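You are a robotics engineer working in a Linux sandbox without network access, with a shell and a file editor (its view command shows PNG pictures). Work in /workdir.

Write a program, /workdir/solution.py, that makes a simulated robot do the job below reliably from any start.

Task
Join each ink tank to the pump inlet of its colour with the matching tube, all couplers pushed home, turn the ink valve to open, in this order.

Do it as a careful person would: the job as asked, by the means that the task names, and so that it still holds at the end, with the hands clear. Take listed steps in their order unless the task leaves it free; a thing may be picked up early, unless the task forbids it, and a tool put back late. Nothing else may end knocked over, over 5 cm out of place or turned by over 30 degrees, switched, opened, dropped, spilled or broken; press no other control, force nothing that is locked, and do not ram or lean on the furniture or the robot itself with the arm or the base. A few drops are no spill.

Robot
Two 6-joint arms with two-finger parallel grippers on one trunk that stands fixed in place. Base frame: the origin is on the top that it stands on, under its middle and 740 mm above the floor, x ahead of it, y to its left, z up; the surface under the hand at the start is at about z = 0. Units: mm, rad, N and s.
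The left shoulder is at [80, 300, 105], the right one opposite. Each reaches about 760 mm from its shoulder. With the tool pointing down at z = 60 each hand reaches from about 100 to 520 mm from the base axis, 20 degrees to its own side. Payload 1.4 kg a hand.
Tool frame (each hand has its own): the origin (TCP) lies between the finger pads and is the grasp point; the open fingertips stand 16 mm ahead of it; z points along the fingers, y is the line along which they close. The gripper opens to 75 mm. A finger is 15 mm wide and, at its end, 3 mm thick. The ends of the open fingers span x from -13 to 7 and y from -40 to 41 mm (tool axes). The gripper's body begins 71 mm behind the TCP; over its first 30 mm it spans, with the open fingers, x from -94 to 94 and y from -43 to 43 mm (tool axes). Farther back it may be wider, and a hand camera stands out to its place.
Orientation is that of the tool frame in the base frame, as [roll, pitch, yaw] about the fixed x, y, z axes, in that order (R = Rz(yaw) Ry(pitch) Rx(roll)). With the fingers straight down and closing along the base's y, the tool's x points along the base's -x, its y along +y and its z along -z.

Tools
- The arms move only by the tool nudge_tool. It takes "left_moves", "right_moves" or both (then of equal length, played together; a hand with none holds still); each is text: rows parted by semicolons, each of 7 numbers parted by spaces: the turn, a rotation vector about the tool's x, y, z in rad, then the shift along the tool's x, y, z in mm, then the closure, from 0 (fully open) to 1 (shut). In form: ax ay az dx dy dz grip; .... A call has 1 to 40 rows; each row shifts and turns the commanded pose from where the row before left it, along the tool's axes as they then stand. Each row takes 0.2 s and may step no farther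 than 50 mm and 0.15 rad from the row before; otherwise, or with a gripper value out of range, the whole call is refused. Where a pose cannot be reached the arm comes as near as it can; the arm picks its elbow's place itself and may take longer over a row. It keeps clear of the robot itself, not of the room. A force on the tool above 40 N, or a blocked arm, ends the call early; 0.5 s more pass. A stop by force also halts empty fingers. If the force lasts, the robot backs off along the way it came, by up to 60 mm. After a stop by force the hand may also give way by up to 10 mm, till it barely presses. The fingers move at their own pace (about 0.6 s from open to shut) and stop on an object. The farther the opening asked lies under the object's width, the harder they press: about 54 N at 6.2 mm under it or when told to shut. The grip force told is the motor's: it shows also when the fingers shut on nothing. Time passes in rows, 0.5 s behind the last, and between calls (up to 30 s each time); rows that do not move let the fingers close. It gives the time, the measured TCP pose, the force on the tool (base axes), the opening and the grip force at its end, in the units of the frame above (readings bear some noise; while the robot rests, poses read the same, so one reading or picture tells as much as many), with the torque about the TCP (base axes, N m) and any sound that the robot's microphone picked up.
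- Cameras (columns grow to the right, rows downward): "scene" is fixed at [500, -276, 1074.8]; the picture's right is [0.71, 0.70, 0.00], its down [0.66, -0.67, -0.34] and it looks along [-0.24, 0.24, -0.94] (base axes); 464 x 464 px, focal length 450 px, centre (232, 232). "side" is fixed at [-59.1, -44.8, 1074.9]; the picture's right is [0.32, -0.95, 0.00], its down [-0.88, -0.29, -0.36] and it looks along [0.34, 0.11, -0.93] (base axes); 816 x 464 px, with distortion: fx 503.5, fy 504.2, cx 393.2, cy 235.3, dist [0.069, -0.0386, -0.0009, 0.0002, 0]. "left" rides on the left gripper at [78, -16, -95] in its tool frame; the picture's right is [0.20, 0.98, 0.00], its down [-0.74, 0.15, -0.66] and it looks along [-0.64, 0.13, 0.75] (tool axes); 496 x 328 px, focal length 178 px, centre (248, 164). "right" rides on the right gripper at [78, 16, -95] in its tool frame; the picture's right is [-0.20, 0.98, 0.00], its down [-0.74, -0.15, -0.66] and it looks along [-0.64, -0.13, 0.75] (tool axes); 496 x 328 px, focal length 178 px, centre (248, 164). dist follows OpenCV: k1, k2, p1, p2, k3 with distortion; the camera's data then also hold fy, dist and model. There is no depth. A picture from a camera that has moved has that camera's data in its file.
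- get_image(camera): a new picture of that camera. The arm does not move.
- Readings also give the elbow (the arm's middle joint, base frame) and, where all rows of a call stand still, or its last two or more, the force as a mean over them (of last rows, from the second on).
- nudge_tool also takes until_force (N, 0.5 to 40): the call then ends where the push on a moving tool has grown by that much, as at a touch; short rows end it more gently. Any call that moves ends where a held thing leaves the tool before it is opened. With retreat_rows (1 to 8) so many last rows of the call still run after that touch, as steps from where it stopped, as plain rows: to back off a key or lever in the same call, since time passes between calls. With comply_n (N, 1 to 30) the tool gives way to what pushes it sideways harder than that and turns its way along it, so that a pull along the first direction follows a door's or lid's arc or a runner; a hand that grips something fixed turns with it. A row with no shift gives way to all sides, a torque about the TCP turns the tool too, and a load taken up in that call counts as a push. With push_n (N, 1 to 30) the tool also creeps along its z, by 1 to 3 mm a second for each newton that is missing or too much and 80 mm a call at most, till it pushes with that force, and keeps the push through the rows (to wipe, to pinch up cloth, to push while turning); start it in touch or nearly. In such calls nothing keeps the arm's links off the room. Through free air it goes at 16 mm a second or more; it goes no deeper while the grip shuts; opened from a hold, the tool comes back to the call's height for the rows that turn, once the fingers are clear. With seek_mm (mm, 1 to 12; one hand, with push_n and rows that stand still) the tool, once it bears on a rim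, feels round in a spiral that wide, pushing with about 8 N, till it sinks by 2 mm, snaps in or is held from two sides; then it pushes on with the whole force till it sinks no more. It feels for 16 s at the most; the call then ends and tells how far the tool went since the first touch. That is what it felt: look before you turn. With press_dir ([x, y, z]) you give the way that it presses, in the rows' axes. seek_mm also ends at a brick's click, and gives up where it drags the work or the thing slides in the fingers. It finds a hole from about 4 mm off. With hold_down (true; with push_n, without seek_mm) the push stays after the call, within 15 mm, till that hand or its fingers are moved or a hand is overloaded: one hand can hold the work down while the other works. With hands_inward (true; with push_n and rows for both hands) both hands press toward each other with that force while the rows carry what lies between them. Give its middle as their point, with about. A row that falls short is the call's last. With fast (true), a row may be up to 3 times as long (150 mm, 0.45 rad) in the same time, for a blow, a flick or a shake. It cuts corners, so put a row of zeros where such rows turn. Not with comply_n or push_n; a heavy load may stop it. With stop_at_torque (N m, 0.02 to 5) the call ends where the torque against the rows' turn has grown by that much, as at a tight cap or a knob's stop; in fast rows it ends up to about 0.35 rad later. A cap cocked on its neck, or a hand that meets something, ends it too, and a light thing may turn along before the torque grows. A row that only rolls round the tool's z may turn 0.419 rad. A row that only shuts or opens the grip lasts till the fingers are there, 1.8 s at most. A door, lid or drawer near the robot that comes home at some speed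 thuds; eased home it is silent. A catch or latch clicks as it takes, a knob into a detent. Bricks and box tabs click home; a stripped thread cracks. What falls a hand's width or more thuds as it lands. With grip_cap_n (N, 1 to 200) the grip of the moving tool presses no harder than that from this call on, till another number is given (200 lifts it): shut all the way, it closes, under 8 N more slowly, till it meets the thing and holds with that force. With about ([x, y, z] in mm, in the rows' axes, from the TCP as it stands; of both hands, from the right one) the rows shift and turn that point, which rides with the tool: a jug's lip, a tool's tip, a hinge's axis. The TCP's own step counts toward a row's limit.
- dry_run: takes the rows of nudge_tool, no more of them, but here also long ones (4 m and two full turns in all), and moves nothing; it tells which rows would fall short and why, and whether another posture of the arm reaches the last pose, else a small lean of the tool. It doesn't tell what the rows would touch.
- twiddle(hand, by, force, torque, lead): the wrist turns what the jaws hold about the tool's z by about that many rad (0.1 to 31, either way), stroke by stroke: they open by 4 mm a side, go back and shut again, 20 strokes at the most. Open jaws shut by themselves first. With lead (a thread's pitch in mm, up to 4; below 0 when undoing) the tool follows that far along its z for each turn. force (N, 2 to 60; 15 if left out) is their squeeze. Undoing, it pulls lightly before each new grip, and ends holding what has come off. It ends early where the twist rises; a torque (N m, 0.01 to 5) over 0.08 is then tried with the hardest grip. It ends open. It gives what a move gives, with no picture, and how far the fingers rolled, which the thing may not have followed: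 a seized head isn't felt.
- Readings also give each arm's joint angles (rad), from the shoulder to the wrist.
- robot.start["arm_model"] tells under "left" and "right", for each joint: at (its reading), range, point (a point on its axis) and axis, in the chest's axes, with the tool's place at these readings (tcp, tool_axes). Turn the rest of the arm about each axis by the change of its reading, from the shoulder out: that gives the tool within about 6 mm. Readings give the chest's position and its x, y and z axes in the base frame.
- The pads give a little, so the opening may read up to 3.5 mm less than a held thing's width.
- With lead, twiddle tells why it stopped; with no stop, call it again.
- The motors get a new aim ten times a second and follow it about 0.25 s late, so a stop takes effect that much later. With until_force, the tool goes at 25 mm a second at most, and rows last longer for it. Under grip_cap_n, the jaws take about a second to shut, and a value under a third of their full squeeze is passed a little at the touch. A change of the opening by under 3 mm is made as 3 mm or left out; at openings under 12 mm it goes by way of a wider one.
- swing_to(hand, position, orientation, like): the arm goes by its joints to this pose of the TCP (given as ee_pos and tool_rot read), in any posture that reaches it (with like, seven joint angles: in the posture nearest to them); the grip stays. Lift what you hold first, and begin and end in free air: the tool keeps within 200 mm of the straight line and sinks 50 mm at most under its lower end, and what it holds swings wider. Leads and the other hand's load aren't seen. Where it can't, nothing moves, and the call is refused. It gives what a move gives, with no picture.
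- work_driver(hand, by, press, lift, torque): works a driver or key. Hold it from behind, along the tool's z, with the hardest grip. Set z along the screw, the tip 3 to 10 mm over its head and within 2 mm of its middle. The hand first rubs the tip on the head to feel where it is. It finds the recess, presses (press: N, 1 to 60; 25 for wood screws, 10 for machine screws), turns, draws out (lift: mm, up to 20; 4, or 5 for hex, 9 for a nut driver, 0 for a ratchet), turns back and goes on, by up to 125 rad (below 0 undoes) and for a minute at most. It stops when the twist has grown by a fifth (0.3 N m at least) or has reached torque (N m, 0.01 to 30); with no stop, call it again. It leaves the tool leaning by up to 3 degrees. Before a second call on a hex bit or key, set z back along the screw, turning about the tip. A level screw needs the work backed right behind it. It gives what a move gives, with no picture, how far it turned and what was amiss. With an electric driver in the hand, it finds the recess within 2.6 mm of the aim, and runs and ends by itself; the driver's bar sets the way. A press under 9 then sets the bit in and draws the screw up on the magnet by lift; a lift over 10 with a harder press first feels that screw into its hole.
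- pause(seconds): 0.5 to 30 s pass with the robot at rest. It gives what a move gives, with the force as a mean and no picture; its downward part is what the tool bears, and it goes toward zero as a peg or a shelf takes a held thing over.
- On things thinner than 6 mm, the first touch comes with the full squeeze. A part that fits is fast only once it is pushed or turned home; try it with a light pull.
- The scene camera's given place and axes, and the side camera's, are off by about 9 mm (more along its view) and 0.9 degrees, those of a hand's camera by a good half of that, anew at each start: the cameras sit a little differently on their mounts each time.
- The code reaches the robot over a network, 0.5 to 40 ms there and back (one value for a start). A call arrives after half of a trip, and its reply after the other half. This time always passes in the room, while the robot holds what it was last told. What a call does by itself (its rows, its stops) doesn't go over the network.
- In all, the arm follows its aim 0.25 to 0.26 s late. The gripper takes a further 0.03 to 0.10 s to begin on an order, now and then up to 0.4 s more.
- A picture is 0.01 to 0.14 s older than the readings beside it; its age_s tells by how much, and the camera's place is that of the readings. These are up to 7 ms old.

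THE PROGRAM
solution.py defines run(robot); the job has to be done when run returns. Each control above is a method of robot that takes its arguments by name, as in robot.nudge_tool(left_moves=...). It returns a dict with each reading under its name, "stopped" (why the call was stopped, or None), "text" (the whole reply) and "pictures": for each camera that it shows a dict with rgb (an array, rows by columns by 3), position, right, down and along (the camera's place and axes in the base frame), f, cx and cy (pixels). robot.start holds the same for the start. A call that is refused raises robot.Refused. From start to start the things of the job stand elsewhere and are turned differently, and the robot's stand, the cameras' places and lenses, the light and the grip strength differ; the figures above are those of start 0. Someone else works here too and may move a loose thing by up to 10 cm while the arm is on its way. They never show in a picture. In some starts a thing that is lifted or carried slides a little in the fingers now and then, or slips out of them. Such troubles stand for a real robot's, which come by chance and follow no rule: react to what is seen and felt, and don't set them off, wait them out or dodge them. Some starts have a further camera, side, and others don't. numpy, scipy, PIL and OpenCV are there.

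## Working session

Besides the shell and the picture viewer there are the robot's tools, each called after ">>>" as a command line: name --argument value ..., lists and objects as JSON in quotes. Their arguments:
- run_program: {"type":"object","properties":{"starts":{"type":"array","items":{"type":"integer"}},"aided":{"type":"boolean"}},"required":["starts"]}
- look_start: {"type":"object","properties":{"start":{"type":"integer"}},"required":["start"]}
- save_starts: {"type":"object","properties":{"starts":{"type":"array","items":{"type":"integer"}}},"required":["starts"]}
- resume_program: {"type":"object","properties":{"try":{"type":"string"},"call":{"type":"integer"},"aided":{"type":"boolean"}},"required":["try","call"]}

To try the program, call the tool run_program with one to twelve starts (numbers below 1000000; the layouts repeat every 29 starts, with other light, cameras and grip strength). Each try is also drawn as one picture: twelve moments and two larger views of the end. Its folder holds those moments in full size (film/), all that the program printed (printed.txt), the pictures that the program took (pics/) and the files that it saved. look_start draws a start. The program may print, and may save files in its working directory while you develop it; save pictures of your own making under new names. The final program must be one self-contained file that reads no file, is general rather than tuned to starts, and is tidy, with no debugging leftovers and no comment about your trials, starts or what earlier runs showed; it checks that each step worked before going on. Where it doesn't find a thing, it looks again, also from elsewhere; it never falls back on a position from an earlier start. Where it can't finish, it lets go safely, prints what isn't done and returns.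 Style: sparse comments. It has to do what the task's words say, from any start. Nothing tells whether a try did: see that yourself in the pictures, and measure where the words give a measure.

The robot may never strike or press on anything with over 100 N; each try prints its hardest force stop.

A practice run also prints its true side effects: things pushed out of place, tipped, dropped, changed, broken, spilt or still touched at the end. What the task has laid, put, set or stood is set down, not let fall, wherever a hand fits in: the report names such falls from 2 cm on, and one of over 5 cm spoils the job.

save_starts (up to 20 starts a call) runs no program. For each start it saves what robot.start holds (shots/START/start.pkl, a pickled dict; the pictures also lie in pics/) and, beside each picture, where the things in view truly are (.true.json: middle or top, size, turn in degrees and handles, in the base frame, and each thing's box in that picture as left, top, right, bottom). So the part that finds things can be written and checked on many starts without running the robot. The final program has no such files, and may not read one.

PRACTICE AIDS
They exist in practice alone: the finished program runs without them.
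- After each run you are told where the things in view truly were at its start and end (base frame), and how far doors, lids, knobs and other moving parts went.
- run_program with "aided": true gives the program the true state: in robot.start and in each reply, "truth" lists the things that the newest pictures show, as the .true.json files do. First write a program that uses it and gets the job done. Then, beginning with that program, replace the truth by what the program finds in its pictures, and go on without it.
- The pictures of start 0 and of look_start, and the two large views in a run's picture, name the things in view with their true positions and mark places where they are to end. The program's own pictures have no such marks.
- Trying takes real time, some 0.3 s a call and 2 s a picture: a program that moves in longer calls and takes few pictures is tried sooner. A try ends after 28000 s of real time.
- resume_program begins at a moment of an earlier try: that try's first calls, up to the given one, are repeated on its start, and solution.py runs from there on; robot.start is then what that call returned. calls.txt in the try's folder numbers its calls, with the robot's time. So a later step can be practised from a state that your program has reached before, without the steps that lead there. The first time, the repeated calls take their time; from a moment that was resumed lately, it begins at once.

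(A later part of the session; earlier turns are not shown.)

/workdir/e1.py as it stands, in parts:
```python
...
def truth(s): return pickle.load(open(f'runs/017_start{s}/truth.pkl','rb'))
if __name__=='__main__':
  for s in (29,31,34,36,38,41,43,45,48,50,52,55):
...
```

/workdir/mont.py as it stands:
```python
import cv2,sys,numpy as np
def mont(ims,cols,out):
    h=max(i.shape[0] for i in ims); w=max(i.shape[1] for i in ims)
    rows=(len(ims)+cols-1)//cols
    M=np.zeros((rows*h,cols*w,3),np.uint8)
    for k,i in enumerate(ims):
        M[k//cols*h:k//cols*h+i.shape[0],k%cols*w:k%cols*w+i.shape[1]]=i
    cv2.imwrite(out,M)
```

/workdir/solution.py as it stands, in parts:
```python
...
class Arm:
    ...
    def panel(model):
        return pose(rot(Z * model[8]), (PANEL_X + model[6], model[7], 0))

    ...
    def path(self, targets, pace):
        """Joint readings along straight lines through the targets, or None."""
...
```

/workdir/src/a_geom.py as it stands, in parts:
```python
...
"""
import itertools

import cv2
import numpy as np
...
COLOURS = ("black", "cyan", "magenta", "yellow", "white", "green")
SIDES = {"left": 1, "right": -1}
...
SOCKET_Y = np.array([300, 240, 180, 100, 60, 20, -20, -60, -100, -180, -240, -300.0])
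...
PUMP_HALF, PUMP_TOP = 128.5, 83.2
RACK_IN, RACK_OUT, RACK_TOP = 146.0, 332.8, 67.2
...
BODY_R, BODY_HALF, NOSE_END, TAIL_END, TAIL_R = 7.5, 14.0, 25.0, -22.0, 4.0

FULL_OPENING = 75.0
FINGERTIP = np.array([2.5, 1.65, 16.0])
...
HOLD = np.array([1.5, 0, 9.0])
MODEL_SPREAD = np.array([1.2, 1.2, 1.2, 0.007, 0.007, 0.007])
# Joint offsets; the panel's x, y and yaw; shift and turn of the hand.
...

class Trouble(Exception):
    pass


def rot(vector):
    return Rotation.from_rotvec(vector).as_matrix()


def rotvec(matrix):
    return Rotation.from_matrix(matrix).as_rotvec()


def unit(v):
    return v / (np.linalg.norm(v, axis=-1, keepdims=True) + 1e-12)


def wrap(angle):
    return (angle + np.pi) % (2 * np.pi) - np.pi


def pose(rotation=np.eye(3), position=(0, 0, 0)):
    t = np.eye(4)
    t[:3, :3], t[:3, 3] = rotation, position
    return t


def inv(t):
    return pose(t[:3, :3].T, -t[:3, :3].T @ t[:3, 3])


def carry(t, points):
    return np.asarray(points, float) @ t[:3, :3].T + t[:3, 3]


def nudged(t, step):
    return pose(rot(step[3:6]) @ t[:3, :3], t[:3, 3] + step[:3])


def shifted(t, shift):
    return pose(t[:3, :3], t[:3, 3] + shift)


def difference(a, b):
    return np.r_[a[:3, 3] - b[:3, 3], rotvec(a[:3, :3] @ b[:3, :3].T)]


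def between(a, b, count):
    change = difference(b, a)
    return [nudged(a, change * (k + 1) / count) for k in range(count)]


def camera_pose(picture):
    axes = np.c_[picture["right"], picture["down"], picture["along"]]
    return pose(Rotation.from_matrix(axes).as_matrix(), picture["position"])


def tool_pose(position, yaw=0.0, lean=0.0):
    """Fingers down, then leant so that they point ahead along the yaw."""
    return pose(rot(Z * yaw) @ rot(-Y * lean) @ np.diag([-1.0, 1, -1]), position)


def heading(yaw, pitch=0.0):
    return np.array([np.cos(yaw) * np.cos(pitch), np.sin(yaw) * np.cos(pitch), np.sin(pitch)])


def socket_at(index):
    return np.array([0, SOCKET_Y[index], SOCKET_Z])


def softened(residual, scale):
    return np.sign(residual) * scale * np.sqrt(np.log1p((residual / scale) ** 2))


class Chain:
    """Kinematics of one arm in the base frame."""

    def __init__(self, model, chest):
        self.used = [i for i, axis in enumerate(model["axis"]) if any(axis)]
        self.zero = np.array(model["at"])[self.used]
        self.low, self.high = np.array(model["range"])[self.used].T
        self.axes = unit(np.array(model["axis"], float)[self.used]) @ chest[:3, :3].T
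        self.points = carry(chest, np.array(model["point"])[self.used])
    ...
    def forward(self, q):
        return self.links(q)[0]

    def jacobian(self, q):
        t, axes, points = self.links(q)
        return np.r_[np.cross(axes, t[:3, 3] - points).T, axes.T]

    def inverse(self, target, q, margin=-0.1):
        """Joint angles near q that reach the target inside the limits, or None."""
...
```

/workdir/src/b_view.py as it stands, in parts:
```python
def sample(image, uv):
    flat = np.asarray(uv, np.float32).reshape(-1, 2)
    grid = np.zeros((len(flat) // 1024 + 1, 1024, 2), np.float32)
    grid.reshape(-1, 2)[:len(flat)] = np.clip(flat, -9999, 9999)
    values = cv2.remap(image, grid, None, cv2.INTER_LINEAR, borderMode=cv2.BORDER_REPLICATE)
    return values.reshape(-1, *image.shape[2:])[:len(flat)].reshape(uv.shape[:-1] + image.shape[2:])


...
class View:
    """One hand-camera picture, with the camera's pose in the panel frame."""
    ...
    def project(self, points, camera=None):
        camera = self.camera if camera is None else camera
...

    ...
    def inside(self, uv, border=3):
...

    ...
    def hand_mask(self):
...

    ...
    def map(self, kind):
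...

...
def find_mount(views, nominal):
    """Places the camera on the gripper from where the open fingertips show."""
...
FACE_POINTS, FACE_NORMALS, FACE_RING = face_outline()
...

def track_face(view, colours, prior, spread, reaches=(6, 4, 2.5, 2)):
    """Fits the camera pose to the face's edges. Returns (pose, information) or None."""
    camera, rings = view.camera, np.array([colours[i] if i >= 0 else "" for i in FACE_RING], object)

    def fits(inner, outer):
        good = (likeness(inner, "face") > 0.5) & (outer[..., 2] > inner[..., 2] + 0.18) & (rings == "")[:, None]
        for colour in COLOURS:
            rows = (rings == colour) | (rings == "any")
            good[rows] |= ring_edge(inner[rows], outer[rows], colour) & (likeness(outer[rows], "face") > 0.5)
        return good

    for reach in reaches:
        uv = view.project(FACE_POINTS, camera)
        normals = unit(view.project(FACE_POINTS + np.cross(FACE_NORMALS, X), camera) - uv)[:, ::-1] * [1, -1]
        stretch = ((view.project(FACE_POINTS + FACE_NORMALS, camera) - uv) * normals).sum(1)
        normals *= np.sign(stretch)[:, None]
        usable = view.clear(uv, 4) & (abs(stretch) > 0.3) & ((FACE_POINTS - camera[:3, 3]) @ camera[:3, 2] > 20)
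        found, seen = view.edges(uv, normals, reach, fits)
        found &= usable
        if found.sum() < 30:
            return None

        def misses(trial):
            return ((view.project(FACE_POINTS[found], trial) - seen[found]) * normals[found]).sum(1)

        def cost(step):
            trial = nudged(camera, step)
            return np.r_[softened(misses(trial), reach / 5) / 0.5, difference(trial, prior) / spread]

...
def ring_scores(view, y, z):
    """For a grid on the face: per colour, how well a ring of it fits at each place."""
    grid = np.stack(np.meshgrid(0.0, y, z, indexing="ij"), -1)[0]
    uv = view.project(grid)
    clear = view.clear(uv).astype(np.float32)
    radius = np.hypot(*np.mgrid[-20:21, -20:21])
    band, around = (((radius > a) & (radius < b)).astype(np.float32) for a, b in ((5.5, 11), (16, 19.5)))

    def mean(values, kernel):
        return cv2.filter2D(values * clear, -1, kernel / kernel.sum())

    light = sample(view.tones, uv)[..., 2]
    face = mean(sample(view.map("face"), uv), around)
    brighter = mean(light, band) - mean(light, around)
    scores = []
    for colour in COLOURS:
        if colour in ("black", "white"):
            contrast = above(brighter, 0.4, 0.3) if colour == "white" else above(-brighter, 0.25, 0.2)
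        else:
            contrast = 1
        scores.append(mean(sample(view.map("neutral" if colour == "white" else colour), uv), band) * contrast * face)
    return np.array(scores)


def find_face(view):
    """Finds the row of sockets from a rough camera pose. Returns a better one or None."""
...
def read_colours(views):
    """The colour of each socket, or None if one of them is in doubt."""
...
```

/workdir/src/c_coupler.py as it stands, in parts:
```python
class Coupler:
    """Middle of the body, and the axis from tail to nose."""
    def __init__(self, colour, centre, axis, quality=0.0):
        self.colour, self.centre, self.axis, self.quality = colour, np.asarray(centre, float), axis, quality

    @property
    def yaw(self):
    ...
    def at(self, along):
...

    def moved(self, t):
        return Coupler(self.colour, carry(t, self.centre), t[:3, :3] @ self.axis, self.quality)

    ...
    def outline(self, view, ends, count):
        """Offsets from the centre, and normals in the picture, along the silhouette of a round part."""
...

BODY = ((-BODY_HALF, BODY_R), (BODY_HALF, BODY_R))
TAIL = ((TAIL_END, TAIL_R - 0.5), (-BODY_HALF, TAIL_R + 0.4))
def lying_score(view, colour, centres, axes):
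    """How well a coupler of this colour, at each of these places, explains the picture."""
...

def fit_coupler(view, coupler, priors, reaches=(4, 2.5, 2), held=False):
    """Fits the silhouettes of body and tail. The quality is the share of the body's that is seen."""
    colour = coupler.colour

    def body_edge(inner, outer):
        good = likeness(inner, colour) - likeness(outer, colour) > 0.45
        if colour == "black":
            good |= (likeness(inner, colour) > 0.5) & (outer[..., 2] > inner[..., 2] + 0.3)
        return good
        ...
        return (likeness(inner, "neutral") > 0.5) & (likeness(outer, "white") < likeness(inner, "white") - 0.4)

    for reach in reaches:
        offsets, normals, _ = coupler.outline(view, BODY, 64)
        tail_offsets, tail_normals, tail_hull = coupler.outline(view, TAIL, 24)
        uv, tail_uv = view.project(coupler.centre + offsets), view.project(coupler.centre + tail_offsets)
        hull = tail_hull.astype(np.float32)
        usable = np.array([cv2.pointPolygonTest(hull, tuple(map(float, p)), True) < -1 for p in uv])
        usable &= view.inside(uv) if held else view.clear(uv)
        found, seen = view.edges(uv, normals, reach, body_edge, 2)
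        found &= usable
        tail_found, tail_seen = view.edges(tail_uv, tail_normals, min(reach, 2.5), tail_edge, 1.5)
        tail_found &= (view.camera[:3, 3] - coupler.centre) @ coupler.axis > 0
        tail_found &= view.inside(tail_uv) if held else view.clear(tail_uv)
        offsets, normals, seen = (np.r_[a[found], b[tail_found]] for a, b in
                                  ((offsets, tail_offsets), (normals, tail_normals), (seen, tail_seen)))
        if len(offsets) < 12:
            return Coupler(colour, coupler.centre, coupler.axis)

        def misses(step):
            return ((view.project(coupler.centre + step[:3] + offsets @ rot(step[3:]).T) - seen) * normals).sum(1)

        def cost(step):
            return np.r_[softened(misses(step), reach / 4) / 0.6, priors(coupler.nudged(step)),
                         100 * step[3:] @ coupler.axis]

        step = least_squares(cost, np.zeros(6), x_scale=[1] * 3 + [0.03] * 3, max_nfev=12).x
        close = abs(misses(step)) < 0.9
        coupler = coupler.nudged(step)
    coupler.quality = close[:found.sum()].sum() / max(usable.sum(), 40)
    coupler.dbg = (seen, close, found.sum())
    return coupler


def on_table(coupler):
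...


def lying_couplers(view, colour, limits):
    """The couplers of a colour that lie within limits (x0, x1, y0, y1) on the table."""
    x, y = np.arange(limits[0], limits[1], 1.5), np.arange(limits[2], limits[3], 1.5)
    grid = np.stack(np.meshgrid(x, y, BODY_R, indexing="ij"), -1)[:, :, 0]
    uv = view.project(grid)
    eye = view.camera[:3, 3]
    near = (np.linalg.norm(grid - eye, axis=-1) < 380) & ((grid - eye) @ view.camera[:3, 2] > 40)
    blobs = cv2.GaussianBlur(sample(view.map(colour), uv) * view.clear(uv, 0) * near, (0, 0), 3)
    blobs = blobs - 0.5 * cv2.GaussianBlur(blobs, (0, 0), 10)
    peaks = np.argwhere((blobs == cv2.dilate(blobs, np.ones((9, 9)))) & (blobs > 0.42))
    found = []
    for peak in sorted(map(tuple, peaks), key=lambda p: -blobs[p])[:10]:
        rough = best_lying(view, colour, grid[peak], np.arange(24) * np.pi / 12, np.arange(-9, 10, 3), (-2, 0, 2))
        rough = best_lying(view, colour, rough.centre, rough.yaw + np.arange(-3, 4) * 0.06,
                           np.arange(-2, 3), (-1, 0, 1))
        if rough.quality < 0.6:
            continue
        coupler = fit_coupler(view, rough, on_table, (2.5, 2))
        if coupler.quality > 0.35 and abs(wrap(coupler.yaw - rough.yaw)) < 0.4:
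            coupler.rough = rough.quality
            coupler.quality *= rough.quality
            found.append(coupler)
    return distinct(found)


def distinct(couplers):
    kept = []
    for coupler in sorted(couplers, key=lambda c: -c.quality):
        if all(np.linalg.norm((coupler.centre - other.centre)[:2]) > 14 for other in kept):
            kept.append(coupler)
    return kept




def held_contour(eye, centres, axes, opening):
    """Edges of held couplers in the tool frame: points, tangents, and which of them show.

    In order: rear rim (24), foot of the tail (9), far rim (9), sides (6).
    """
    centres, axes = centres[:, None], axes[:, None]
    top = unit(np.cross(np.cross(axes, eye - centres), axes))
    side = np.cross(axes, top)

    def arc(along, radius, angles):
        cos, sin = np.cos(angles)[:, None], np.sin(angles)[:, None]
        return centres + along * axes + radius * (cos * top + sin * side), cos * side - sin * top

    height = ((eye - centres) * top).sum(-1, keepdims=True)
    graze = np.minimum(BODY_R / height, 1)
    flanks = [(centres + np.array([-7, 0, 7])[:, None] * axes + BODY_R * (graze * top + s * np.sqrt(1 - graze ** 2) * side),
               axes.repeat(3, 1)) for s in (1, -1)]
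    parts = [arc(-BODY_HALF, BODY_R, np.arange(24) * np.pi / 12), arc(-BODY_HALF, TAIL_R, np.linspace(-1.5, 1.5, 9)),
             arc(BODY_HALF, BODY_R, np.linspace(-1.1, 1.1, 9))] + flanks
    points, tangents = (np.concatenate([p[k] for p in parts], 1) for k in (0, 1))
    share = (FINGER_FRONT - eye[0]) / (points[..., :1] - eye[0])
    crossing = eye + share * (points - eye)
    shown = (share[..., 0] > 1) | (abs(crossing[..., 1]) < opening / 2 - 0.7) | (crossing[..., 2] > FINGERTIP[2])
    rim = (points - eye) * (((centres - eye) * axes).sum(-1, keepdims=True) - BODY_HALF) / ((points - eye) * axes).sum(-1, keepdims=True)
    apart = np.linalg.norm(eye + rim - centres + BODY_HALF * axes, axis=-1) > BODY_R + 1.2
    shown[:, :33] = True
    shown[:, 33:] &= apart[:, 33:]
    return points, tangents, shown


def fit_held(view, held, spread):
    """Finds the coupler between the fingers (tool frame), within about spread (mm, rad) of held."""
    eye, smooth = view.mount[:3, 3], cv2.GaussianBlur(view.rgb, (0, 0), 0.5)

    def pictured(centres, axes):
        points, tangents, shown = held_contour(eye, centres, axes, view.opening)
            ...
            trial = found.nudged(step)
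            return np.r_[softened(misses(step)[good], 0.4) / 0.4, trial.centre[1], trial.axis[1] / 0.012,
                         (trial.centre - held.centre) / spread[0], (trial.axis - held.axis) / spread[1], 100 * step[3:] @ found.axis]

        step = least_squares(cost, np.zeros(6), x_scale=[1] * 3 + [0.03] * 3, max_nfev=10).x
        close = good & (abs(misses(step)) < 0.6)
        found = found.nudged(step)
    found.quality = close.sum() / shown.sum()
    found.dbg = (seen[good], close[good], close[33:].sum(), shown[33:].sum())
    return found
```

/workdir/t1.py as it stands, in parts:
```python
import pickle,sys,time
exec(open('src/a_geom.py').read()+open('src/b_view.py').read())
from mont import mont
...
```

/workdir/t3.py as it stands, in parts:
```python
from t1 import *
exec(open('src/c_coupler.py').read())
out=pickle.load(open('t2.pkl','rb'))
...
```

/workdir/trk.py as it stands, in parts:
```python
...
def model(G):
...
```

```bash
cd /workdir; python3 - <<'EOF'
import re
s=open('src/a_geom.py').read()
head=s[:s.index('FULL_OPENING = 75.0')]
rest=s[s.index('class Trouble'):]
mid='''HOME_DEPTH = 11.0

# The valve's lever, and its bearing from the hub when open.
HUB, LEVER_LENGTH, LEVER_HALF, LEVER_OPEN = np.array([54.0, 0, 104.5]), 50.0, 4.3, -np.pi
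FURNITURE = [((0, -RACK_OUT, 0), (200, RACK_OUT, PUMP_TOP)),
             ((8, RACK_IN, 0), (200, RACK_OUT, 180)), ((8, -RACK_OUT, 0), (200, -RACK_IN, 180))]

# The hand, in the tool frame.
FULL_OPENING, GRASP_OPENING = 75.0, 26.0
FINGERTIP = np.array([2.5, 1.65, 16.0])
FINGER_FRONT = 6.0
FINGER = np.array([[3, 0, 17], [3, 3.5, 17], [-4, 0, 16], [6, 7, -4], [4, 26, -42],
                   [2, 29, -68], [2, 0, -68], [-50, 0, -62.0]])
GRIPPER_BODY = np.array(list(itertools.product((-94, 2), (-46, 46), (-66, -101))), float)
HAND = np.vstack([np.linspace((x, y * 16, 16), (x * 4, y * 42, -60), 8) for x in (-4, 4) for y in (-1, 1)]
                 + list(itertools.product((-45, 0, 45), (-46, 0, 46), (-68, -105, -190)))
                 + list(itertools.product((94,), (-32, 32), (-80, -110))))

# The arms: friction (rad) and stiffness (N mm/rad) of the joints, and how far their model may be off.
DEAD_BAND = np.array([3.0, 6.0, 7.0, 6.5, 4.5, 4.5]) / 1000
STIFFNESS = np.array([80, 80, 80, 10, 10, 10]) * 1000.0
MODEL_SPREAD = np.array([1.2, 1.2, 1.2, 0.007, 0.007, 0.007])
# Joint offsets; the panel's x, y and yaw; shift and turn of the hand.
MODEL_PRIOR = np.array([0.02, 0.02, 0.02, 0.04, 0.04, 0.06, 60, 300, 0.1, 1, 1, 1, 0.008, 0.008, 0.008])

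PANEL_GUESS_X = 435.0
TRAVEL_X, TRAVEL_Z, CARRY_X, CARRY_Z = -100.0, 105.0, -75.0, 55.0
PLUG_LEAN = np.radians(42)
# Places to look from, for the left arm: x, y, z, yaw, lean.
FIRST_LOOKS = ((-145, 330, 140, 0, 0), (-145, 200, 170, -0.35, 0.7), (-145, 180, 140, 0, 0),
               (-145, 140, 110, 0.2, 0.73), (-145, 30, 140, 0, 0), (-145, 60, 170, 0, 0.5))
TABLE_LOOKS = ((-145, 370, 140, 0, 0), (-85, 260, 140, 0, 0), (-145, 150, 140, 0, 0), (-85, 50, 140, 0, 0))


'''
head=head.replace('import itertools\n','import itertools\nfrom collections import Counter, namedtuple\n').rstrip()+'\n'
rest=rest.replace('''class Chain:''','''def lattice(*ranges):
    return np.stack(np.meshgrid(*ranges, indexing="ij"), -1).astype(float)


class Panel:
    """What is known about the sockets."""

    def __init__(self):
        self.colours, self.plugged = ["any"] * len(SOCKET_Y), set()

    def free(self, colour):
        return [i for i, c in enumerate(self.colours) if c == colour and i not in self.plugged]

    def clearance(self, tool):
        """Least distance from the hand to the pump, the tanks and the plugged couplers."""
        boxes = FURNITURE + [(socket_at(i) - (38, 8, 8), socket_at(i) + 8) for i in self.plugged]
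        low, high = np.array(boxes).transpose(1, 0, 2)
        points = carry(tool, HAND)[:, None]
        return np.maximum(low - points, points - high).max(-1).min()

    def hidden(self, points, eye):
        """Which points of the face the plugged couplers hide from the eye."""
        if not self.plugged:
            return np.zeros(len(points), bool)
        depths = np.arange(-1.0, -40, -6)[:, None, None]
        passing = points + (eye - points) * depths / eye[0]
        sockets = np.array([socket_at(i) for i in self.plugged])
        return (np.linalg.norm((passing[:, :, None] - sockets)[..., 1:], axis=-1) < BODY_R + 2).any((0, 2))


class Chain:''')
open('src/a_geom.py','w').write(head+mid+rest)

s=open('src/b_view.py').read()
s=s.replace('def track_face(view, colours, prior, spread, reaches=(6, 4, 2.5, 2)):','def track_face(view, panel, spread, reaches):')
s=s.replace('''    camera, rings = view.camera, np.array([colours[i] if i >= 0 else "" for i in FACE_RING], object)
''','''    camera, rings = view.camera, np.array([panel.colours[i] if i >= 0 else "" for i in FACE_RING], object)
    exposed = ~panel.hidden(FACE_POINTS, camera[:3, 3])
''')
s=s.replace('''        usable = view.clear(uv, 4) & (abs(stretch) > 0.3) & ((FACE_POINTS - camera[:3, 3]) @ camera[:3, 2] > 20)
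''','''        usable = exposed & view.clear(uv, 4) & (abs(stretch) > 0.3)
        usable &= (FACE_POINTS - camera[:3, 3]) @ camera[:3, 2] > 20
''')
s=s.replace('difference(trial, prior) / spread','difference(trial, view.camera) / spread')
open('src/b_view.py','w').write(s)

s=open('src/c_coupler.py').read()
s=s.replace('''        self.colour, self.centre, self.axis, self.quality = colour, np.asarray(centre, float), axis, quality
''','''        self.colour, self.centre, self.axis, self.quality = colour, np.asarray(centre, float), axis, quality
        self.sightings = []
''')
s=s.replace('reaches=(4, 2.5, 2), held=False)','reaches=(4, 2.5, 2))').replace('view.inside(uv) if held else view.clear(uv)','view.clear(uv)').replace('view.inside(tail_uv) if held else view.clear(tail_uv)','view.clear(tail_uv)')
s=s.replace('    coupler.dbg = (seen, close, found.sum())\n','').replace('            coupler.rough = rough.quality\n','').replace('    found.dbg = (seen[good], close[good], close[33:].sum(), shown[33:].sum())\n','')
s=s.replace('''        if coupler.quality > 0.35 and abs(wrap(coupler.yaw - rough.yaw)) < 0.4:''','''        if coupler.quality > 0.35 and coupler.axis @ rough.axis > 0.92 and coupler.apart(rough) < 10:''')
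s=s.replace('''    def moved(self, t):''','''    def apart(self, other):
        return np.linalg.norm((self.centre - other.centre)[:2])

    def moved(self, t):''')
s=s.replace('np.linalg.norm((coupler.centre - other.centre)[:2]) > 14','coupler.apart(other) > 14')
s=s.replace('''    return kept




def held_contour''','''    return kept


def fused(sightings, start):
    """One coupler from (eye, fit, error) sightings, each of which tells directions but hardly range."""
    eyes, errors = np.array([s[0] for s in sightings]), np.array([s[2] for s in sightings])[:, None]
    sights = unit(np.array([s[1].centre for s in sightings]) - eyes)
    normals = np.cross(sights, [s[1].axis for s in sightings])

    def cost(step):
        trial = start.nudged(step)
        misses = np.c_[np.cross(trial.centre - eyes, sights), 40 * normals @ trial.axis] / errors
        return np.r_[softened(misses.ravel(), 2), softened(np.array(on_table(trial)), 1.2),
                     100 * step[3:] @ start.axis]

    coupler = start.nudged(least_squares(cost, np.zeros(6), x_scale=[1] * 3 + [0.03] * 3, max_nfev=15).x)
    coupler.sightings, coupler.quality = sightings, sum(s[1].quality for s in sightings)
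    return coupler


def find_couplers(views, colour):
    """The loose couplers of a colour that the views show, the surest first."""
    fits = [(view.camera[:3, 3], fit) for view in views for fit in lying_couplers(view, colour, TABLE_LIMITS)]
    found = []
    for best in distinct([fit for _, fit in fits]):
        group = [(eye, fit, 0.6 + np.linalg.norm(fit.centre - eye) / 200) for eye, fit in fits
                 if fit.apart(best) < 14 and abs(fit.axis @ best.axis) > 0.9]
        coupler = fused(group, best)
        both = np.array([coupler.axis, -coupler.axis])
        scores = np.array([lying_score(view, colour, np.tile(coupler.centre, (2, 1)), both) for view in views])
        ranges = np.array([np.linalg.norm(view.camera[:3, 3] - coupler.centre) for view in views])
        coupler.axis = both[np.argmax((scores / ranges[:, None] ** 2).sum(0))]
        found.append(coupler)
    return [coupler for coupler in distinct(found) if coupler.quality > 0.6]


def refit(view, coupler):
    """The coupler as a closer view shows it, or None if it is not there."""
    def near(trial):
        return np.r_[(trial.centre - coupler.centre) / 3, (trial.axis - coupler.axis) / 0.05]

    fit = fit_coupler(view, coupler, near, (6, 4, 2.5, 2))
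    note('   refit', cs(fit))  #dbg
    if fit.quality < 0.3:
        return None
    earlier = [(eye, seen, max(error, 1.2)) for eye, seen, error in coupler.sightings]
    return fused(earlier + [(view.camera[:3, 3], fit, 0.3)], fit)


def occupied(views, points, skip=None):
    """How surely (0 to 1) a tube or coupler is at each point; sight lines through skip do not count."""
    least, seen = np.ones((len(COLOURS), len(points))), np.zeros(len(points), bool)
    for view in views:
        uv, eye = view.project(points), view.camera[:3, 3]
        counts = view.clear(uv) & (np.linalg.norm(points - eye, axis=1) < 420)
        if skip is not None:
            spine = skip.at(np.linspace(TAIL_END, BODY_HALF, 10)) - eye
            counts &= np.linalg.norm(np.cross(unit(points - eye)[:, None], spine), axis=-1).min(1) > BODY_R + 2
        maps = [sample(cv2.dilate(view.map(colour), np.ones((2, 2))), uv + 0.5) for colour in COLOURS]
        least, seen = np.where(counts, np.minimum(least, maps), least), seen | counts
    return least.max(0) * seen


def clutter(views, coupler):
    """How much lies beside the coupler, and how much above it, where the fingers would go."""
    frame = pose(rot(Z * coupler.yaw), coupler.centre)
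    beside = lattice(np.arange(-12, 9, 4), (-16, -13.5, -11, 11, 13.5, 16), (-5,))
    over = lattice(np.arange(-28, 9, 4), np.arange(-15, 16, 3), np.arange(9, 43, 3))
    return [occupied(views, carry(frame, zone.reshape(-1, 3)), coupler).reshape(len(zone), -1).max(1).mean()
            for zone in (beside, over)]


def held_contour''')
s=s.replace('''BODY = ((''','''TABLE_LIMITS = (-340, -6, -620, 620)
BODY = ((''')
open('src/c_coupler.py','w').write(s.rstrip()+'\n')
EOF
cat > src/d_arm.py <<'EOF'


class Arm:
    """One arm: learns how its readings and its soft joints err, and moves in the panel frame."""

    def __init__(self, robot, name, panel):
        self.robot, self.name, self.side, self.panel = robot, name, SIDES[name], panel
        start = robot.start
        chest = pose(np.array(start["chest axes"]).T, start["chest position"])
        self.chain = Chain(start["arm_model"][name], chest)
        self.read(start)
        self.mount = inv(self.chain.forward(self.q)) @ camera_pose(start["pictures"][name])
        self.command, self.grip, self.parked = self.q.copy(), 0.0, True
        self.model, self.local, self.sightings = np.zeros(15), np.zeros(6), []

    def read(self, reply):
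        self.reply, self.opening = reply, reply[self.name + "_opening"]
        turn = Rotation.from_euler("xyz", reply[self.name + "_tool_rot"]).as_matrix()
        joints = np.array(reply[self.name + "_joint angles"])[self.chain.used]
        refined = self.chain.inverse(pose(turn, reply[self.name + "_ee_pos"]), joints)
        self.q = joints if refined is None else refined

    @staticmethod
    def panel_pose(model):
        return pose(rot(Z * model[8]), (PANEL_GUESS_X + model[6], model[7], 0))

    def predicted(self, q, model):
        return inv(self.panel_pose(model)) @ self.chain.forward(q + model[:6]) @ nudged(np.eye(4), model[9:])

    @property
    def tool(self):
        return nudged(self.predicted(self.q, self.model), self.local)

    def solve(self, target, q, margin):
        """The joint readings near q at which the tool would be at the target, or None."""
        seat = nudged(np.eye(4), self.model[9:])
        q = self.chain.inverse(self.panel_pose(self.model) @ nudged(target, -self.local) @ inv(seat),
                               q + self.model[:6], -0.6)
        if q is None:
            return None
        q = q - self.model[:6]
        return q if np.all((q > self.chain.low + margin) & (q < self.chain.high - margin)) else None

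    def reaches(self, *targets):
        q = self.chain.zero
        for target in targets:
            q = self.solve(target, q, 0.06)
            if q is None or q[2] < LEAST_ELBOW:
                return False
        return True

    def leant(self, position, yaw=0.0, lean=0.0):
        """The tool pose at this place with the least lean, from the given one on, that is in reach."""
        for extra in np.arange(0, 0.9, 0.1):
            if self.reaches(tool_pose(position, yaw, lean + extra)):
                return tool_pose(position, yaw, lean + extra)
        return None

    def rows(self, commands):
        last, rows = self.chain.forward(self.command), []
        for command in commands:
            target = self.chain.forward(command)
            change = difference(target, last)
            count = int(max(np.linalg.norm(change[:3]) / 48, np.linalg.norm(change[3:]) / 0.145)) + 1
            for part in between(last, target, count):
                step, last = inv(last) @ part, part
                rows.append(" ".join(f"{v:.5f}" for v in (*rotvec(step[:3, :3]), *step[:3, 3], self.grip)))
        return rows

    def play(self, commands, free=True):
        """Runs through these joint commands; free tells that nothing bears on the hand at the end."""
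        rows, self.parked = self.rows(commands), False
        for first in range(0, len(rows), 40):
            self.read(self.robot.nudge_tool(**{self.name + "_moves": ";".join(rows[first:first + 40])}))
            if self.reply["stopped"] or "out of reach" in self.reply["text"]:
                self.command = self.q.copy()
                note('   STOP', self.reply['stopped'], self.reply['text'][:300])  #dbg
                raise Stopped(f"the {self.name} arm was stopped: {self.reply['stopped'] or 'out of reach'}")
        self.command = commands[-1]
        if free:
            self.command = self.q + np.clip(self.command - self.q, -2.2 * DEAD_BAND, 2.2 * DEAD_BAND)

    def commands(self, targets, pace):
        """Joint commands along straight lines through the targets, ahead of them by the joints' friction."""
        last, q, commands = self.tool, self.q, []
        lead, rest = self.command - self.q, self.q
        for target in targets:
            change = difference(target, last)
            count = int(max(np.linalg.norm(change[:3]), np.linalg.norm(change[3:]) * 300) / pace) + 1
            for part in between(last, target, count):
                q = self.solve(part, q, -0.4)
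                if q is None:
                    raise Trouble(f"the {self.name} arm cannot reach that pose")
                moving = abs(q - rest) > 0.002
                lead = np.where(moving, np.sign(q - rest) * DEAD_BAND, np.clip(lead, -DEAD_BAND, DEAD_BAND))
                commands.append(np.clip(q + lead, self.chain.low + 0.01, self.chain.high - 0.01))
                rest = np.where(moving, q, rest)
            last = target
        return commands

    def move(self, *targets, opening=None, pace=35, free=True):
        commands = self.commands(targets, pace)
        if opening is not None:
            self.grip = 1 - opening / FULL_OPENING
        self.play(commands, free)

    def route(self, target):
        """Poses that lead up, across and on to the target, clear of the panel and the tubes."""
        def aloft(t, x):
            return pose(t[:3, :3], (min(t[0, 3], x), t[1, 3], max(t[2, 3], TRAVEL_Z)))

        here, there = aloft(self.tool, TRAVEL_X), aloft(target, TRAVEL_X)
        halfway = [tool_pose((here + there)[:3, 3] / 2, 0, 0.6)] * (abs(yaw_of(here) - yaw_of(there)) > 2)
        return [aloft(self.tool, np.inf), here, *halfway, there, aloft(target, np.inf), target]

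    def travel(self, target, opening=None):
        self.move(*self.route(target), opening=opening)

    def clears_itself(self, *targets):
        rows = self.rows(self.commands(targets, 150))
        return "short" not in self.robot.dry_run(**{self.name + "_moves": ";".join(rows[:40])})["text"]

    def park(self):
        if not self.parked:
            self.travel(inv(self.panel_pose(self.model)) @ tool_pose((260, self.side * 430, 150), 0, 0.2))
            self.parked = True

    def set_opening(self, opening):
        self.grip = 1 - opening / FULL_OPENING
        self.play([self.command], free=False)

    def press(self, point, turn, force):
        """Pushes with a point of the tool frame, keeping it where it is and the tool at this orientation."""
        q = self.solve(pose(turn, carry(self.tool, point) - turn @ point), self.q, -0.1)
        if q is None:
            raise Trouble(f"the {self.name} arm cannot push there")
        wrench = np.r_[force, np.cross(self.chain.forward(q)[:3, :3] @ point, force)]
        loaded = q + self.chain.jacobian(q).T @ wrench / STIFFNESS
        self.play(list(np.linspace(self.command, loaded, 4)[1:]), free=False)

    def picture(self):
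        picture = self.robot.get_image(camera=self.name)["pictures"][self.name]
        view = View(picture, self.tool @ self.mount, self.mount, self.opening)
        keep(self, view)  #dbg
        return view

    def learn(self, q, camera, information):
        """Refits joint offsets, the panel's place and the hand's seat to the sightings of the face."""
        spread = np.linalg.inv(information + np.diag(1 / (10 * MODEL_SPREAD) ** 2)) + np.diag(MODEL_SPREAD ** 2)
        self.sightings.append((q, camera, np.linalg.inv(np.linalg.cholesky(spread))))
        kept = self.sightings[:8] + self.sightings[8:][-12:]

        def cost(model):
            misses = [weight @ difference(self.predicted(q, model) @ self.mount, seen) for q, seen, weight in kept]
            return np.r_[softened(np.ravel(misses), 2.5), model / MODEL_PRIOR]

        if len(kept) == 1:
            self.model[6:8] += (self.predicted(q, self.model) @ self.mount - camera)[:2, 3]
        self.model = least_squares(cost, self.model, x_scale=MODEL_PRIOR, max_nfev=8 if len(kept) < 8 else 3).x

    def register(self, view, q):
        """Finds the view's camera pose from the face. Tells whether the face was seen."""
        view.camera = nudged(self.predicted(q, self.model), self.local) @ self.mount
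        if not self.sightings:
            rough = find_face(view)
            if rough is None:
                return False
            view.camera = rough
        reaches = (6, 4, 2.5, 2) if len(self.sightings) >= 6 else (10, 6, 4, 2.5, 2)
        found = track_face(view, self.panel, MODEL_SPREAD * 7, reaches)
        view.tracked = bool(found)  #dbg
        if found:
            camera, information = found
            self.learn(q, camera, information)
            expected = self.predicted(q, self.model) @ self.mount
            gain = np.linalg.solve(information + np.diag(1 / MODEL_SPREAD ** 2), information)
            view.camera = nudged(expected, gain @ difference(camera, expected))
            self.local = difference(view.tool, self.predicted(q, self.model))
        return bool(found)

    def look(self):
        view = self.picture()
        self.register(view, self.q)
        return view

    def loaded_tool(self, force):
        """Where the tool is while a push bends the arm."""
        view = self.picture()
        view.camera = shifted(view.camera, -force * BENDING)
        found = track_face(view, self.panel, MODEL_SPREAD * 2, (4, 2.5, 2))
        view.tracked = bool(found)  #dbg
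        if found:
            view.camera = found[0]
        return view.tool

    def calibrate(self):
        """Looks over this arm's half of the table. Returns the views that show the face."""
        shots = []
        for x, y, z, yaw, lean in FIRST_LOOKS:
            self.move(tool_pose((x, self.side * y, z), self.side * yaw, lean), opening=FULL_OPENING)
            shots.append((self.picture(), self.q))
        mount = find_mount([view for view, _ in shots], self.mount)
        self.mount = self.mount if mount is None else mount
        views = []
        for view, q in shots[::-1] * 2:
            if view not in views:
                view.mount = self.mount
                view.hand = view.hand_mask()
                if self.register(view, q):
                    views.append(view)
        return views
EOF
python3 - <<'EOF'
s=open('/workdir/src/a_geom.py').read()
s=s.replace('''class Trouble(Exception):
    pass
''','''class Trouble(Exception):
    pass


class Stopped(Trouble):
    pass
''')
s=s.replace('''def heading(''','''def yaw_of(tool):
    return np.arctan2(-tool[0, 1], tool[1, 1])


def heading(''')
s=s.replace('''MODEL_SPREAD = np''','''BENDING, LEAST_ELBOW = 0.2, 0.6
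MODEL_SPREAD = np''')
open('/workdir/src/a_geom.py','w').write(s)
EOF
cat > src/e_job.py <<'EOF'


class Grasp(namedtuple("Grasp", "lean turn hold")):
    """The hand's lean and its turn from the coupler's heading, and the tool point that meets the axis."""

    def on(self, coupler):
        tool = tool_pose((0, 0, 0), coupler.yaw + self.turn, self.lean)
        return shifted(tool, coupler.at(-3) - tool[:3, :3] @ self.hold)


PLUG_GRASP = Grasp(PLUG_LEAN, 0, (1.5, 0, 9))
# These keep the fingertips above a tube that lies beside the coupler.
SHIFT_GRASPS = [Grasp(lean, turn, (1, 0, 12.5)) for turn in (0, np.pi) for lean in (0.15, 0.45, -0.2)]

# Either plugs the coupler into the socket or, given a spot, lays it there for a better grasp.
Step = namedtuple("Step", "arm coupler grasp socket spot")


def plug_pose(held, socket, offset=(0, 0, 0), tilt=0.0):
    """The tool pose that brings the held coupler's nose to the socket's mouth, plus an offset."""
    turn = tool_pose((0, 0, 0), 0, PLUG_LEAN)[:3, :3]
    turn = rot(Y * tilt) @ rot(np.cross(turn @ held.axis, X)) @ turn
    return pose(turn, socket_at(socket) + offset - turn @ held.at(NOSE_END))


def seated(colour, socket, depth=HOME_DEPTH):
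    return Coupler(colour, socket_at(socket) + X * (depth - NOSE_END), X)


class Search:
    """Where a socket's mouth may be, given the touches that missed it."""

    def __init__(self):
        self.grid = lattice(*[np.arange(-6, 6.1, 0.5)] * 2)
        radius = np.linalg.norm(self.grid, axis=-1)
        self.belief = np.exp(-radius ** 2 / 3) + 0.05 * np.exp(-radius ** 2 / 18)
        self.drifts, self.depths = [np.zeros(2)], [0.0]

    def aim(self):
        best = np.argmax(cv2.GaussianBlur(self.belief, (0, 0), 2.5))
        self.aimed = self.grid.reshape(-1, 2)[best] - np.mean(self.drifts, 0)
        return self.aimed

    def missed(self, nose):
        self.belief *= 1 - 0.85 * np.exp(-(np.linalg.norm(self.grid - nose[1:], axis=-1) / 1.7) ** 4)
        self.drifts.append(np.clip(nose[1:] - self.aimed, -4, 4))
        self.depths.append(np.clip(nose[0], -2.5, 2.5))

    @property
    def face(self):
        return np.median(self.depths)


class Job:
    def __init__(self, robot):
        self.panel = Panel()
        self.arms = [Arm(robot, name, self.panel) for name in SIDES]
        self.views, self.setbacks = [], Counter()

    def use(self, arm):
        for other in self.arms:
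            if other is not arm:
                other.park()
        return arm

    def find_panel(self):
        for _ in range(3):
            for arm in self.arms[::-1]:
                self.views += self.use(arm).calibrate()
            colours = all(len(arm.sightings) >= 3 for arm in self.arms) and read_colours(self.views)
            if colours:
                self.panel.colours = colours
                return
        raise Trouble("the sockets were not found")

    def survey(self, near=None):
        """New views of the whole table, or of the part around a y."""
        looks = [(arm, (x, arm.side * y, z), lean) for arm in self.arms for x, y, z, _, lean in TABLE_LOOKS]
        if near is not None:
            looks = sorted(looks, key=lambda look: abs(look[1][1] - near))[:4]
        views = []
        for arm in sorted(self.arms, key=lambda arm: arm.parked):
            own = sorted((look for look in looks if look[0] is arm), key=lambda look: -arm.side * look[1][1])
            for _, position, lean in own[::1 if arm.parked else -1]:
                target = arm.leant(position, 0, lean)
                if target is not None:
                    self.use(arm).travel(target, FULL_OPENING)
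                    views.append(arm.look())
        return views

    def can_grasp(self, arm, grasp, coupler):
        tool = grasp.on(coupler)
        return self.panel.clearance(tool) > 2 and arm.reaches(tool, shifted(tool, Z * 60))

    def can_plug(self, arm, socket):
        tool = PLUG_GRASP.on(seated("any", socket))
        return arm.reaches(tool, shifted(tool, (-60, 0, 50)))

    def nearest_first(self, y):
        return sorted(self.arms, key=lambda arm: -arm.side * (y + arm.model[7]))

    def direct(self, coupler, socket):
        for arm in self.nearest_first((SOCKET_Y[socket] + coupler.centre[1]) / 2):
            if self.can_plug(arm, socket) and self.can_grasp(arm, PLUG_GRASP, coupler):
                yield Step(arm, coupler, PLUG_GRASP, socket, None)

    def spots(self, coupler, socket, anchor):
        """Places to lay the coupler, best first; anchor is the tube's other end."""
        ahead = (SOCKET_Y[socket] + coupler.centre[1]) / 2
        zone = lattice(np.arange(-30, 21, 5), np.arange(-20, 21, 4), (2.5, 10, 25, 40)).reshape(-1, 3)
        rated = []
        for x, y, yaw in itertools.product((-80, -110, -140), np.arange(-360, 361, 20), (0, -0.6, 0.6, -1.4, 1.4)):
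            spot = Coupler(coupler.colour, (x, y, BODY_R), heading(yaw))
            stretch = max(0, np.linalg.norm(spot.centre - anchor) - 150)
            rated.append((abs(y - ahead) / 6 + stretch / 2 + 30 * abs(yaw) + abs(x + 100) / 10, spot))
        rated = sorted(rated, key=lambda pair: pair[0])[:120]
        points = np.vstack([carry(pose(rot(Z * spot.yaw), spot.centre * [1, 1, 0]), zone) for _, spot in rated])
        crowding = occupied(self.views, points, coupler).reshape(len(rated), -1).mean(1)
        return [rated[i][1] for i in np.argsort([cost for cost, _ in rated] + 1500 * crowding)]

    def indirect(self, coupler, socket, anchor):
        holds = [(arm, grasp) for grasp in SHIFT_GRASPS for arm in self.nearest_first(coupler.centre[1])
                 if self.can_grasp(arm, grasp, coupler)]
        spots = self.spots(coupler, socket, anchor) if holds else []
        for ready in (True, False):
            for spot in spots:
                if ready and not any(self.direct(spot, socket)):
                    continue
                for arm, grasp in holds:
                    if self.can_grasp(arm, grasp, spot):
                        yield Step(arm, coupler, grasp, socket, spot)
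                        break

    def pairings(self, colour):
        """(coupler, socket, the tube's other end) for what is left of a tube; left ends go to left sockets."""
        free = self.panel.free(colour)
        couplers = find_couplers(self.views, colour)[:len(free)] if free else []
        if len(free) == 1:
            other = next(i for i in self.panel.plugged if self.panel.colours[i] == colour)
            return [(coupler, free[0], socket_at(other)) for coupler in couplers]
        if len(couplers) == 2:
            first, second = couplers
            if np.cross(first.axis + second.axis + X / 2, first.centre - second.centre)[2] < 0:
                first, second = second, first
            return [(first, free[0], second.centre), (second, free[1], first.centre)]
        return [(c, min(free, key=lambda i: abs(SOCKET_Y[i] - c.centre[1])), c.centre) for c in couplers]

    def steps(self, colours):
        """What could be done next, best first."""
        rated = []
        for colour in colours:
            sockets = [SOCKET_Y[i] for i, c in enumerate(self.panel.colours) if c == colour]
            for coupler, socket, anchor in self.pairings(colour):
                beside, over = clutter(self.views, coupler)
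                cost = 60 * beside + 120 * over + 40 * self.setbacks[colour] - np.ptp(sockets) / 8
                if len(self.panel.free(colour)) == 1:
                    cost -= 80
                else:
                    cost += max(0, np.linalg.norm(socket_at(socket) - anchor) - 130) / 4
                note(' option', cs(coupler), 'to', SOCKET_Y[socket], f'clutter {beside:.2f} {over:.2f} cost {cost:.0f}')  #dbg
                if beside < 0.4:
                    rated.append((cost, self.direct(coupler, socket)))
                rated.append((cost + 35, self.indirect(coupler, socket, anchor)))
        for _, steps in sorted(rated, key=lambda pair: pair[0]):
            for step in itertools.islice(steps, 2):
                tool = step.grasp.on(step.coupler)
                if step.arm.clears_itself(*step.arm.route(tool)):
                    yield step

    def pick(self, step):
        """Takes the coupler up. Returns it in the tool frame."""
        arm, coupler = self.use(step.arm), step.coupler
        for height in (45, 20):
            above_it = shifted(step.grasp.on(coupler), Z * height - 8 * coupler.axis * np.cos(step.grasp.turn))
            arm.travel(above_it, GRASP_OPENING) if height == 45 else arm.move(above_it, pace=15)
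            coupler = refit(arm.look(), coupler)
            if coupler is None:
                raise Trouble(f"the {step.coupler.colour} coupler is not where it was seen")
            note('  pre', height, cs(coupler))  #dbg
        arm.move(step.grasp.on(coupler), pace=8, free=False)
        note('  at', dg(difference(arm.tool, step.grasp.on(coupler))))  #dbg
        arm.set_opening(0)
        note('  closed', arm.opening, dg(difference(arm.tool, step.grasp.on(coupler))))  #dbg
        self.check_hold(arm)
        held = coupler.moved(inv(arm.tool))
        arm.move(shifted(arm.tool, Z * (CARRY_Z - coupler.centre[2])), pace=15)
        self.check_hold(arm)
        return Coupler(held.colour, held.centre * [1, 0, 1], unit(held.axis * [1, 0, 1]))

    @staticmethod
    def check_hold(arm):
        if not 11 < arm.opening < 16:
            raise Trouble(f"the {arm.name} hand does not hold the coupler")

    def bring(self, arm, held, target):
        """Carries the coupler, low and clear of the plugged ones, to a tool pose."""
        def on_the_way(tool):
            coupler = held.moved(tool)
            return shifted(tool, (min(0, CARRY_X - NOSE_END - coupler.centre[0]), 0, CARRY_Z - coupler.centre[2]))

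        arm.move(on_the_way(arm.tool), on_the_way(target), target, pace=20)
        self.check_hold(arm)

    def measure(self, arm, held, socket):
        """Finds the coupler in the fingers, with the table behind it."""
        targets = (plug_pose(held, socket, (CARRY_X, 0, 0), tilt) for tilt in (0.45, 0.3, 0.15, 0))
        self.bring(arm, held, next((t for t in targets if arm.reaches(t)), plug_pose(held, socket, (CARRY_X, 0, 0))))
        found = fit_held(arm.look(), held, (2.5, 0.05))
        note('  held', cs(held), '->', cs(found), arm.opening)  #dbg
        mark(found.moved(arm.tool))  #dbg
        if found.quality < 0.45:
            raise Trouble(f"the {held.colour} coupler does not sit well in the fingers")
        return found

    def plug(self, arm, held, socket):
        for _ in range(3):
            held, search = self.measure(arm, held, socket), Search()
            arm.move(plug_pose(held, socket, (-40, 0, 8)), plug_pose(held, socket, (-14, 0, 0)), pace=15)
            arm.look()
            for _ in range(7):
                if self.try_socket(arm, held, socket, search):
                    self.panel.plugged.add(socket)
                    return
        raise Trouble(f"the {held.colour} coupler does not go in")

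    def try_socket(self, arm, held, socket, search):
        """One touch; if it finds the mouth, pushes the coupler home. Else ends a little in front."""
        tip, aim = held.at(NOSE_END), search.aim()
        turn = plug_pose(held, socket)[:3, :3]

        def push(force, rock=(0, 0, 0)):
            arm.press(tip, rot(rock) @ turn, X * force)
            note('    push', force, carry(arm.tool, tip) - socket_at(socket), arm.reply[arm.name + '_wrist_force'], 'snap' in arm.reply['text'])  #dbg
            return "snap" in arm.reply["text"]

        def nose(force):
            seen = carry(arm.loaded_tool(X * force), tip) - socket_at(socket)
            note('    seen', seen)  #dbg
            return seen

        arm.move(plug_pose(held, socket, (-5, *aim)), plug_pose(held, socket, (search.face + 1.5, *aim)), pace=3, free=False)
        note('   touch', aim, carry(arm.tool, tip) - socket_at(socket))  #dbg
        self.check_hold(arm)
        home = push(4) or push(8) or push(12)
        touched = nose(12)
        if not home and touched[0] > search.face + 2.5:
            rocks = [(0, 0, 0)] * 4 + [(0, 0.04, 0), (0, 0, 0.04), (0, -0.04, 0), (0, 0, -0.04), (0, 0, 0)]
            home = any(push(min(16 + 3 * k, 25), rock) for k, rock in enumerate(rocks))
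        if home:
            push(12)
        push(0)
        if home:
            nose(0)
            return True
        search.missed(touched)
        arm.move(shifted(arm.tool, -12 * X), plug_pose(held, socket, (-16, *search.aim())), pace=6)
        return False

    def lay(self, arm, held, grasp, spot):
        tool = grasp.on(spot)
        tool = shifted(tool, Z * (BODY_R + 1 - held.moved(tool).centre[2]))
        self.bring(arm, held, shifted(tool, Z * 25))
        arm.move(tool, pace=8, free=False)

    def let_go(self, arm):
        arm.set_opening(GRASP_OPENING)
        back = -heading(yaw_of(arm.tool)) * np.hypot(*arm.tool[:2, 2])
        arm.move(shifted(arm.tool, 18 * back + 14 * Z), shifted(arm.tool, 40 * back + 50 * Z), pace=12)

    def recover(self, arm):
        """Sets down whatever the hand may hold, away from the face, and lifts the hand clear."""
        if arm.grip > 0.9 and arm.opening > 2 and arm.tool[2, 3] > 25:
            clear = shifted(arm.tool, X * min(0, CARRY_X - 30 - arm.tool[0, 3]))
            arm.move(clear, shifted(clear, Z * (17 - clear[2, 3])), pace=12, free=False)
        self.let_go(arm)

    def take(self, step):
        note('STEP', step.arm.name, cs(step.coupler), 'to', SOCKET_Y[step.socket], step.spot and (step.grasp, cs(step.spot)))  #dbg
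        try:
            held = self.pick(step)
            if step.spot is None:
                self.plug(step.arm, held, step.socket)
            else:
                self.lay(step.arm, held, step.grasp, step.spot)
            self.let_go(step.arm)
        except Trouble as trouble:
            note('TROUBLE', trouble)  #dbg
            self.setbacks[step.coupler.colour] += 1
            self.recover(step.arm)

    def join_tubes(self):
        for _ in range(30):
            if len(self.panel.plugged) == len(SOCKET_Y):
                return
            self.views = self.views or self.survey()
            step = next(self.steps(COLOURS), None)
            self.views = []
            if step is None:
                raise Trouble("no coupler can be taken")
            self.take(step)


def run(robot):
    job = Job(robot)
    job.find_panel()
    job.join_tubes()
    job.survey()
    for arm in job.arms:
        arm.park()
EOF
cat > dev.py <<'EOF'


import pickle, time, traceback
np.set_printoptions(precision=1, suppress=True, linewidth=200)
LOG = []; CALLS = [0]
def note(*a):
    with open('out.txt', 'a') as f: print(f'[{CALLS[0]}]', *a, file=f)
def dg(d): return np.r_[d[:3], np.degrees(d[3:])]
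def cs(c): return f'{c.colour} {c.centre} yaw {np.degrees(c.yaw):.0f} pit {np.degrees(np.arcsin(c.axis[2])):.1f} q {c.quality:.2f}'
def keep(a, v): LOG.append(dict(n=CALLS[0], arm=a.name, view=v, q=a.q.copy(), command=a.command.copy(), model=a.model.copy(), local=a.local.copy(), plugged=set(a.panel.plugged), marks=[]))
def mark(c): LOG[-1]['marks'].append((c.colour, c.centre, c.axis, c.quality))
def dump():
    L = []
    for e in LOG:
        e = dict(e); v = e.pop('view')
        e.update(camera=v.camera, tracked=getattr(v, 'tracked', None), mount=v.mount, opening=v.opening, f=v.focal, c=v.centre + .5)
        L.append(e)
    pickle.dump(L, open('log.pkl', 'wb'))
class Proxy:
    def __init__(self, r): self.r = r; self.start = r.start; self.Refused = r.Refused
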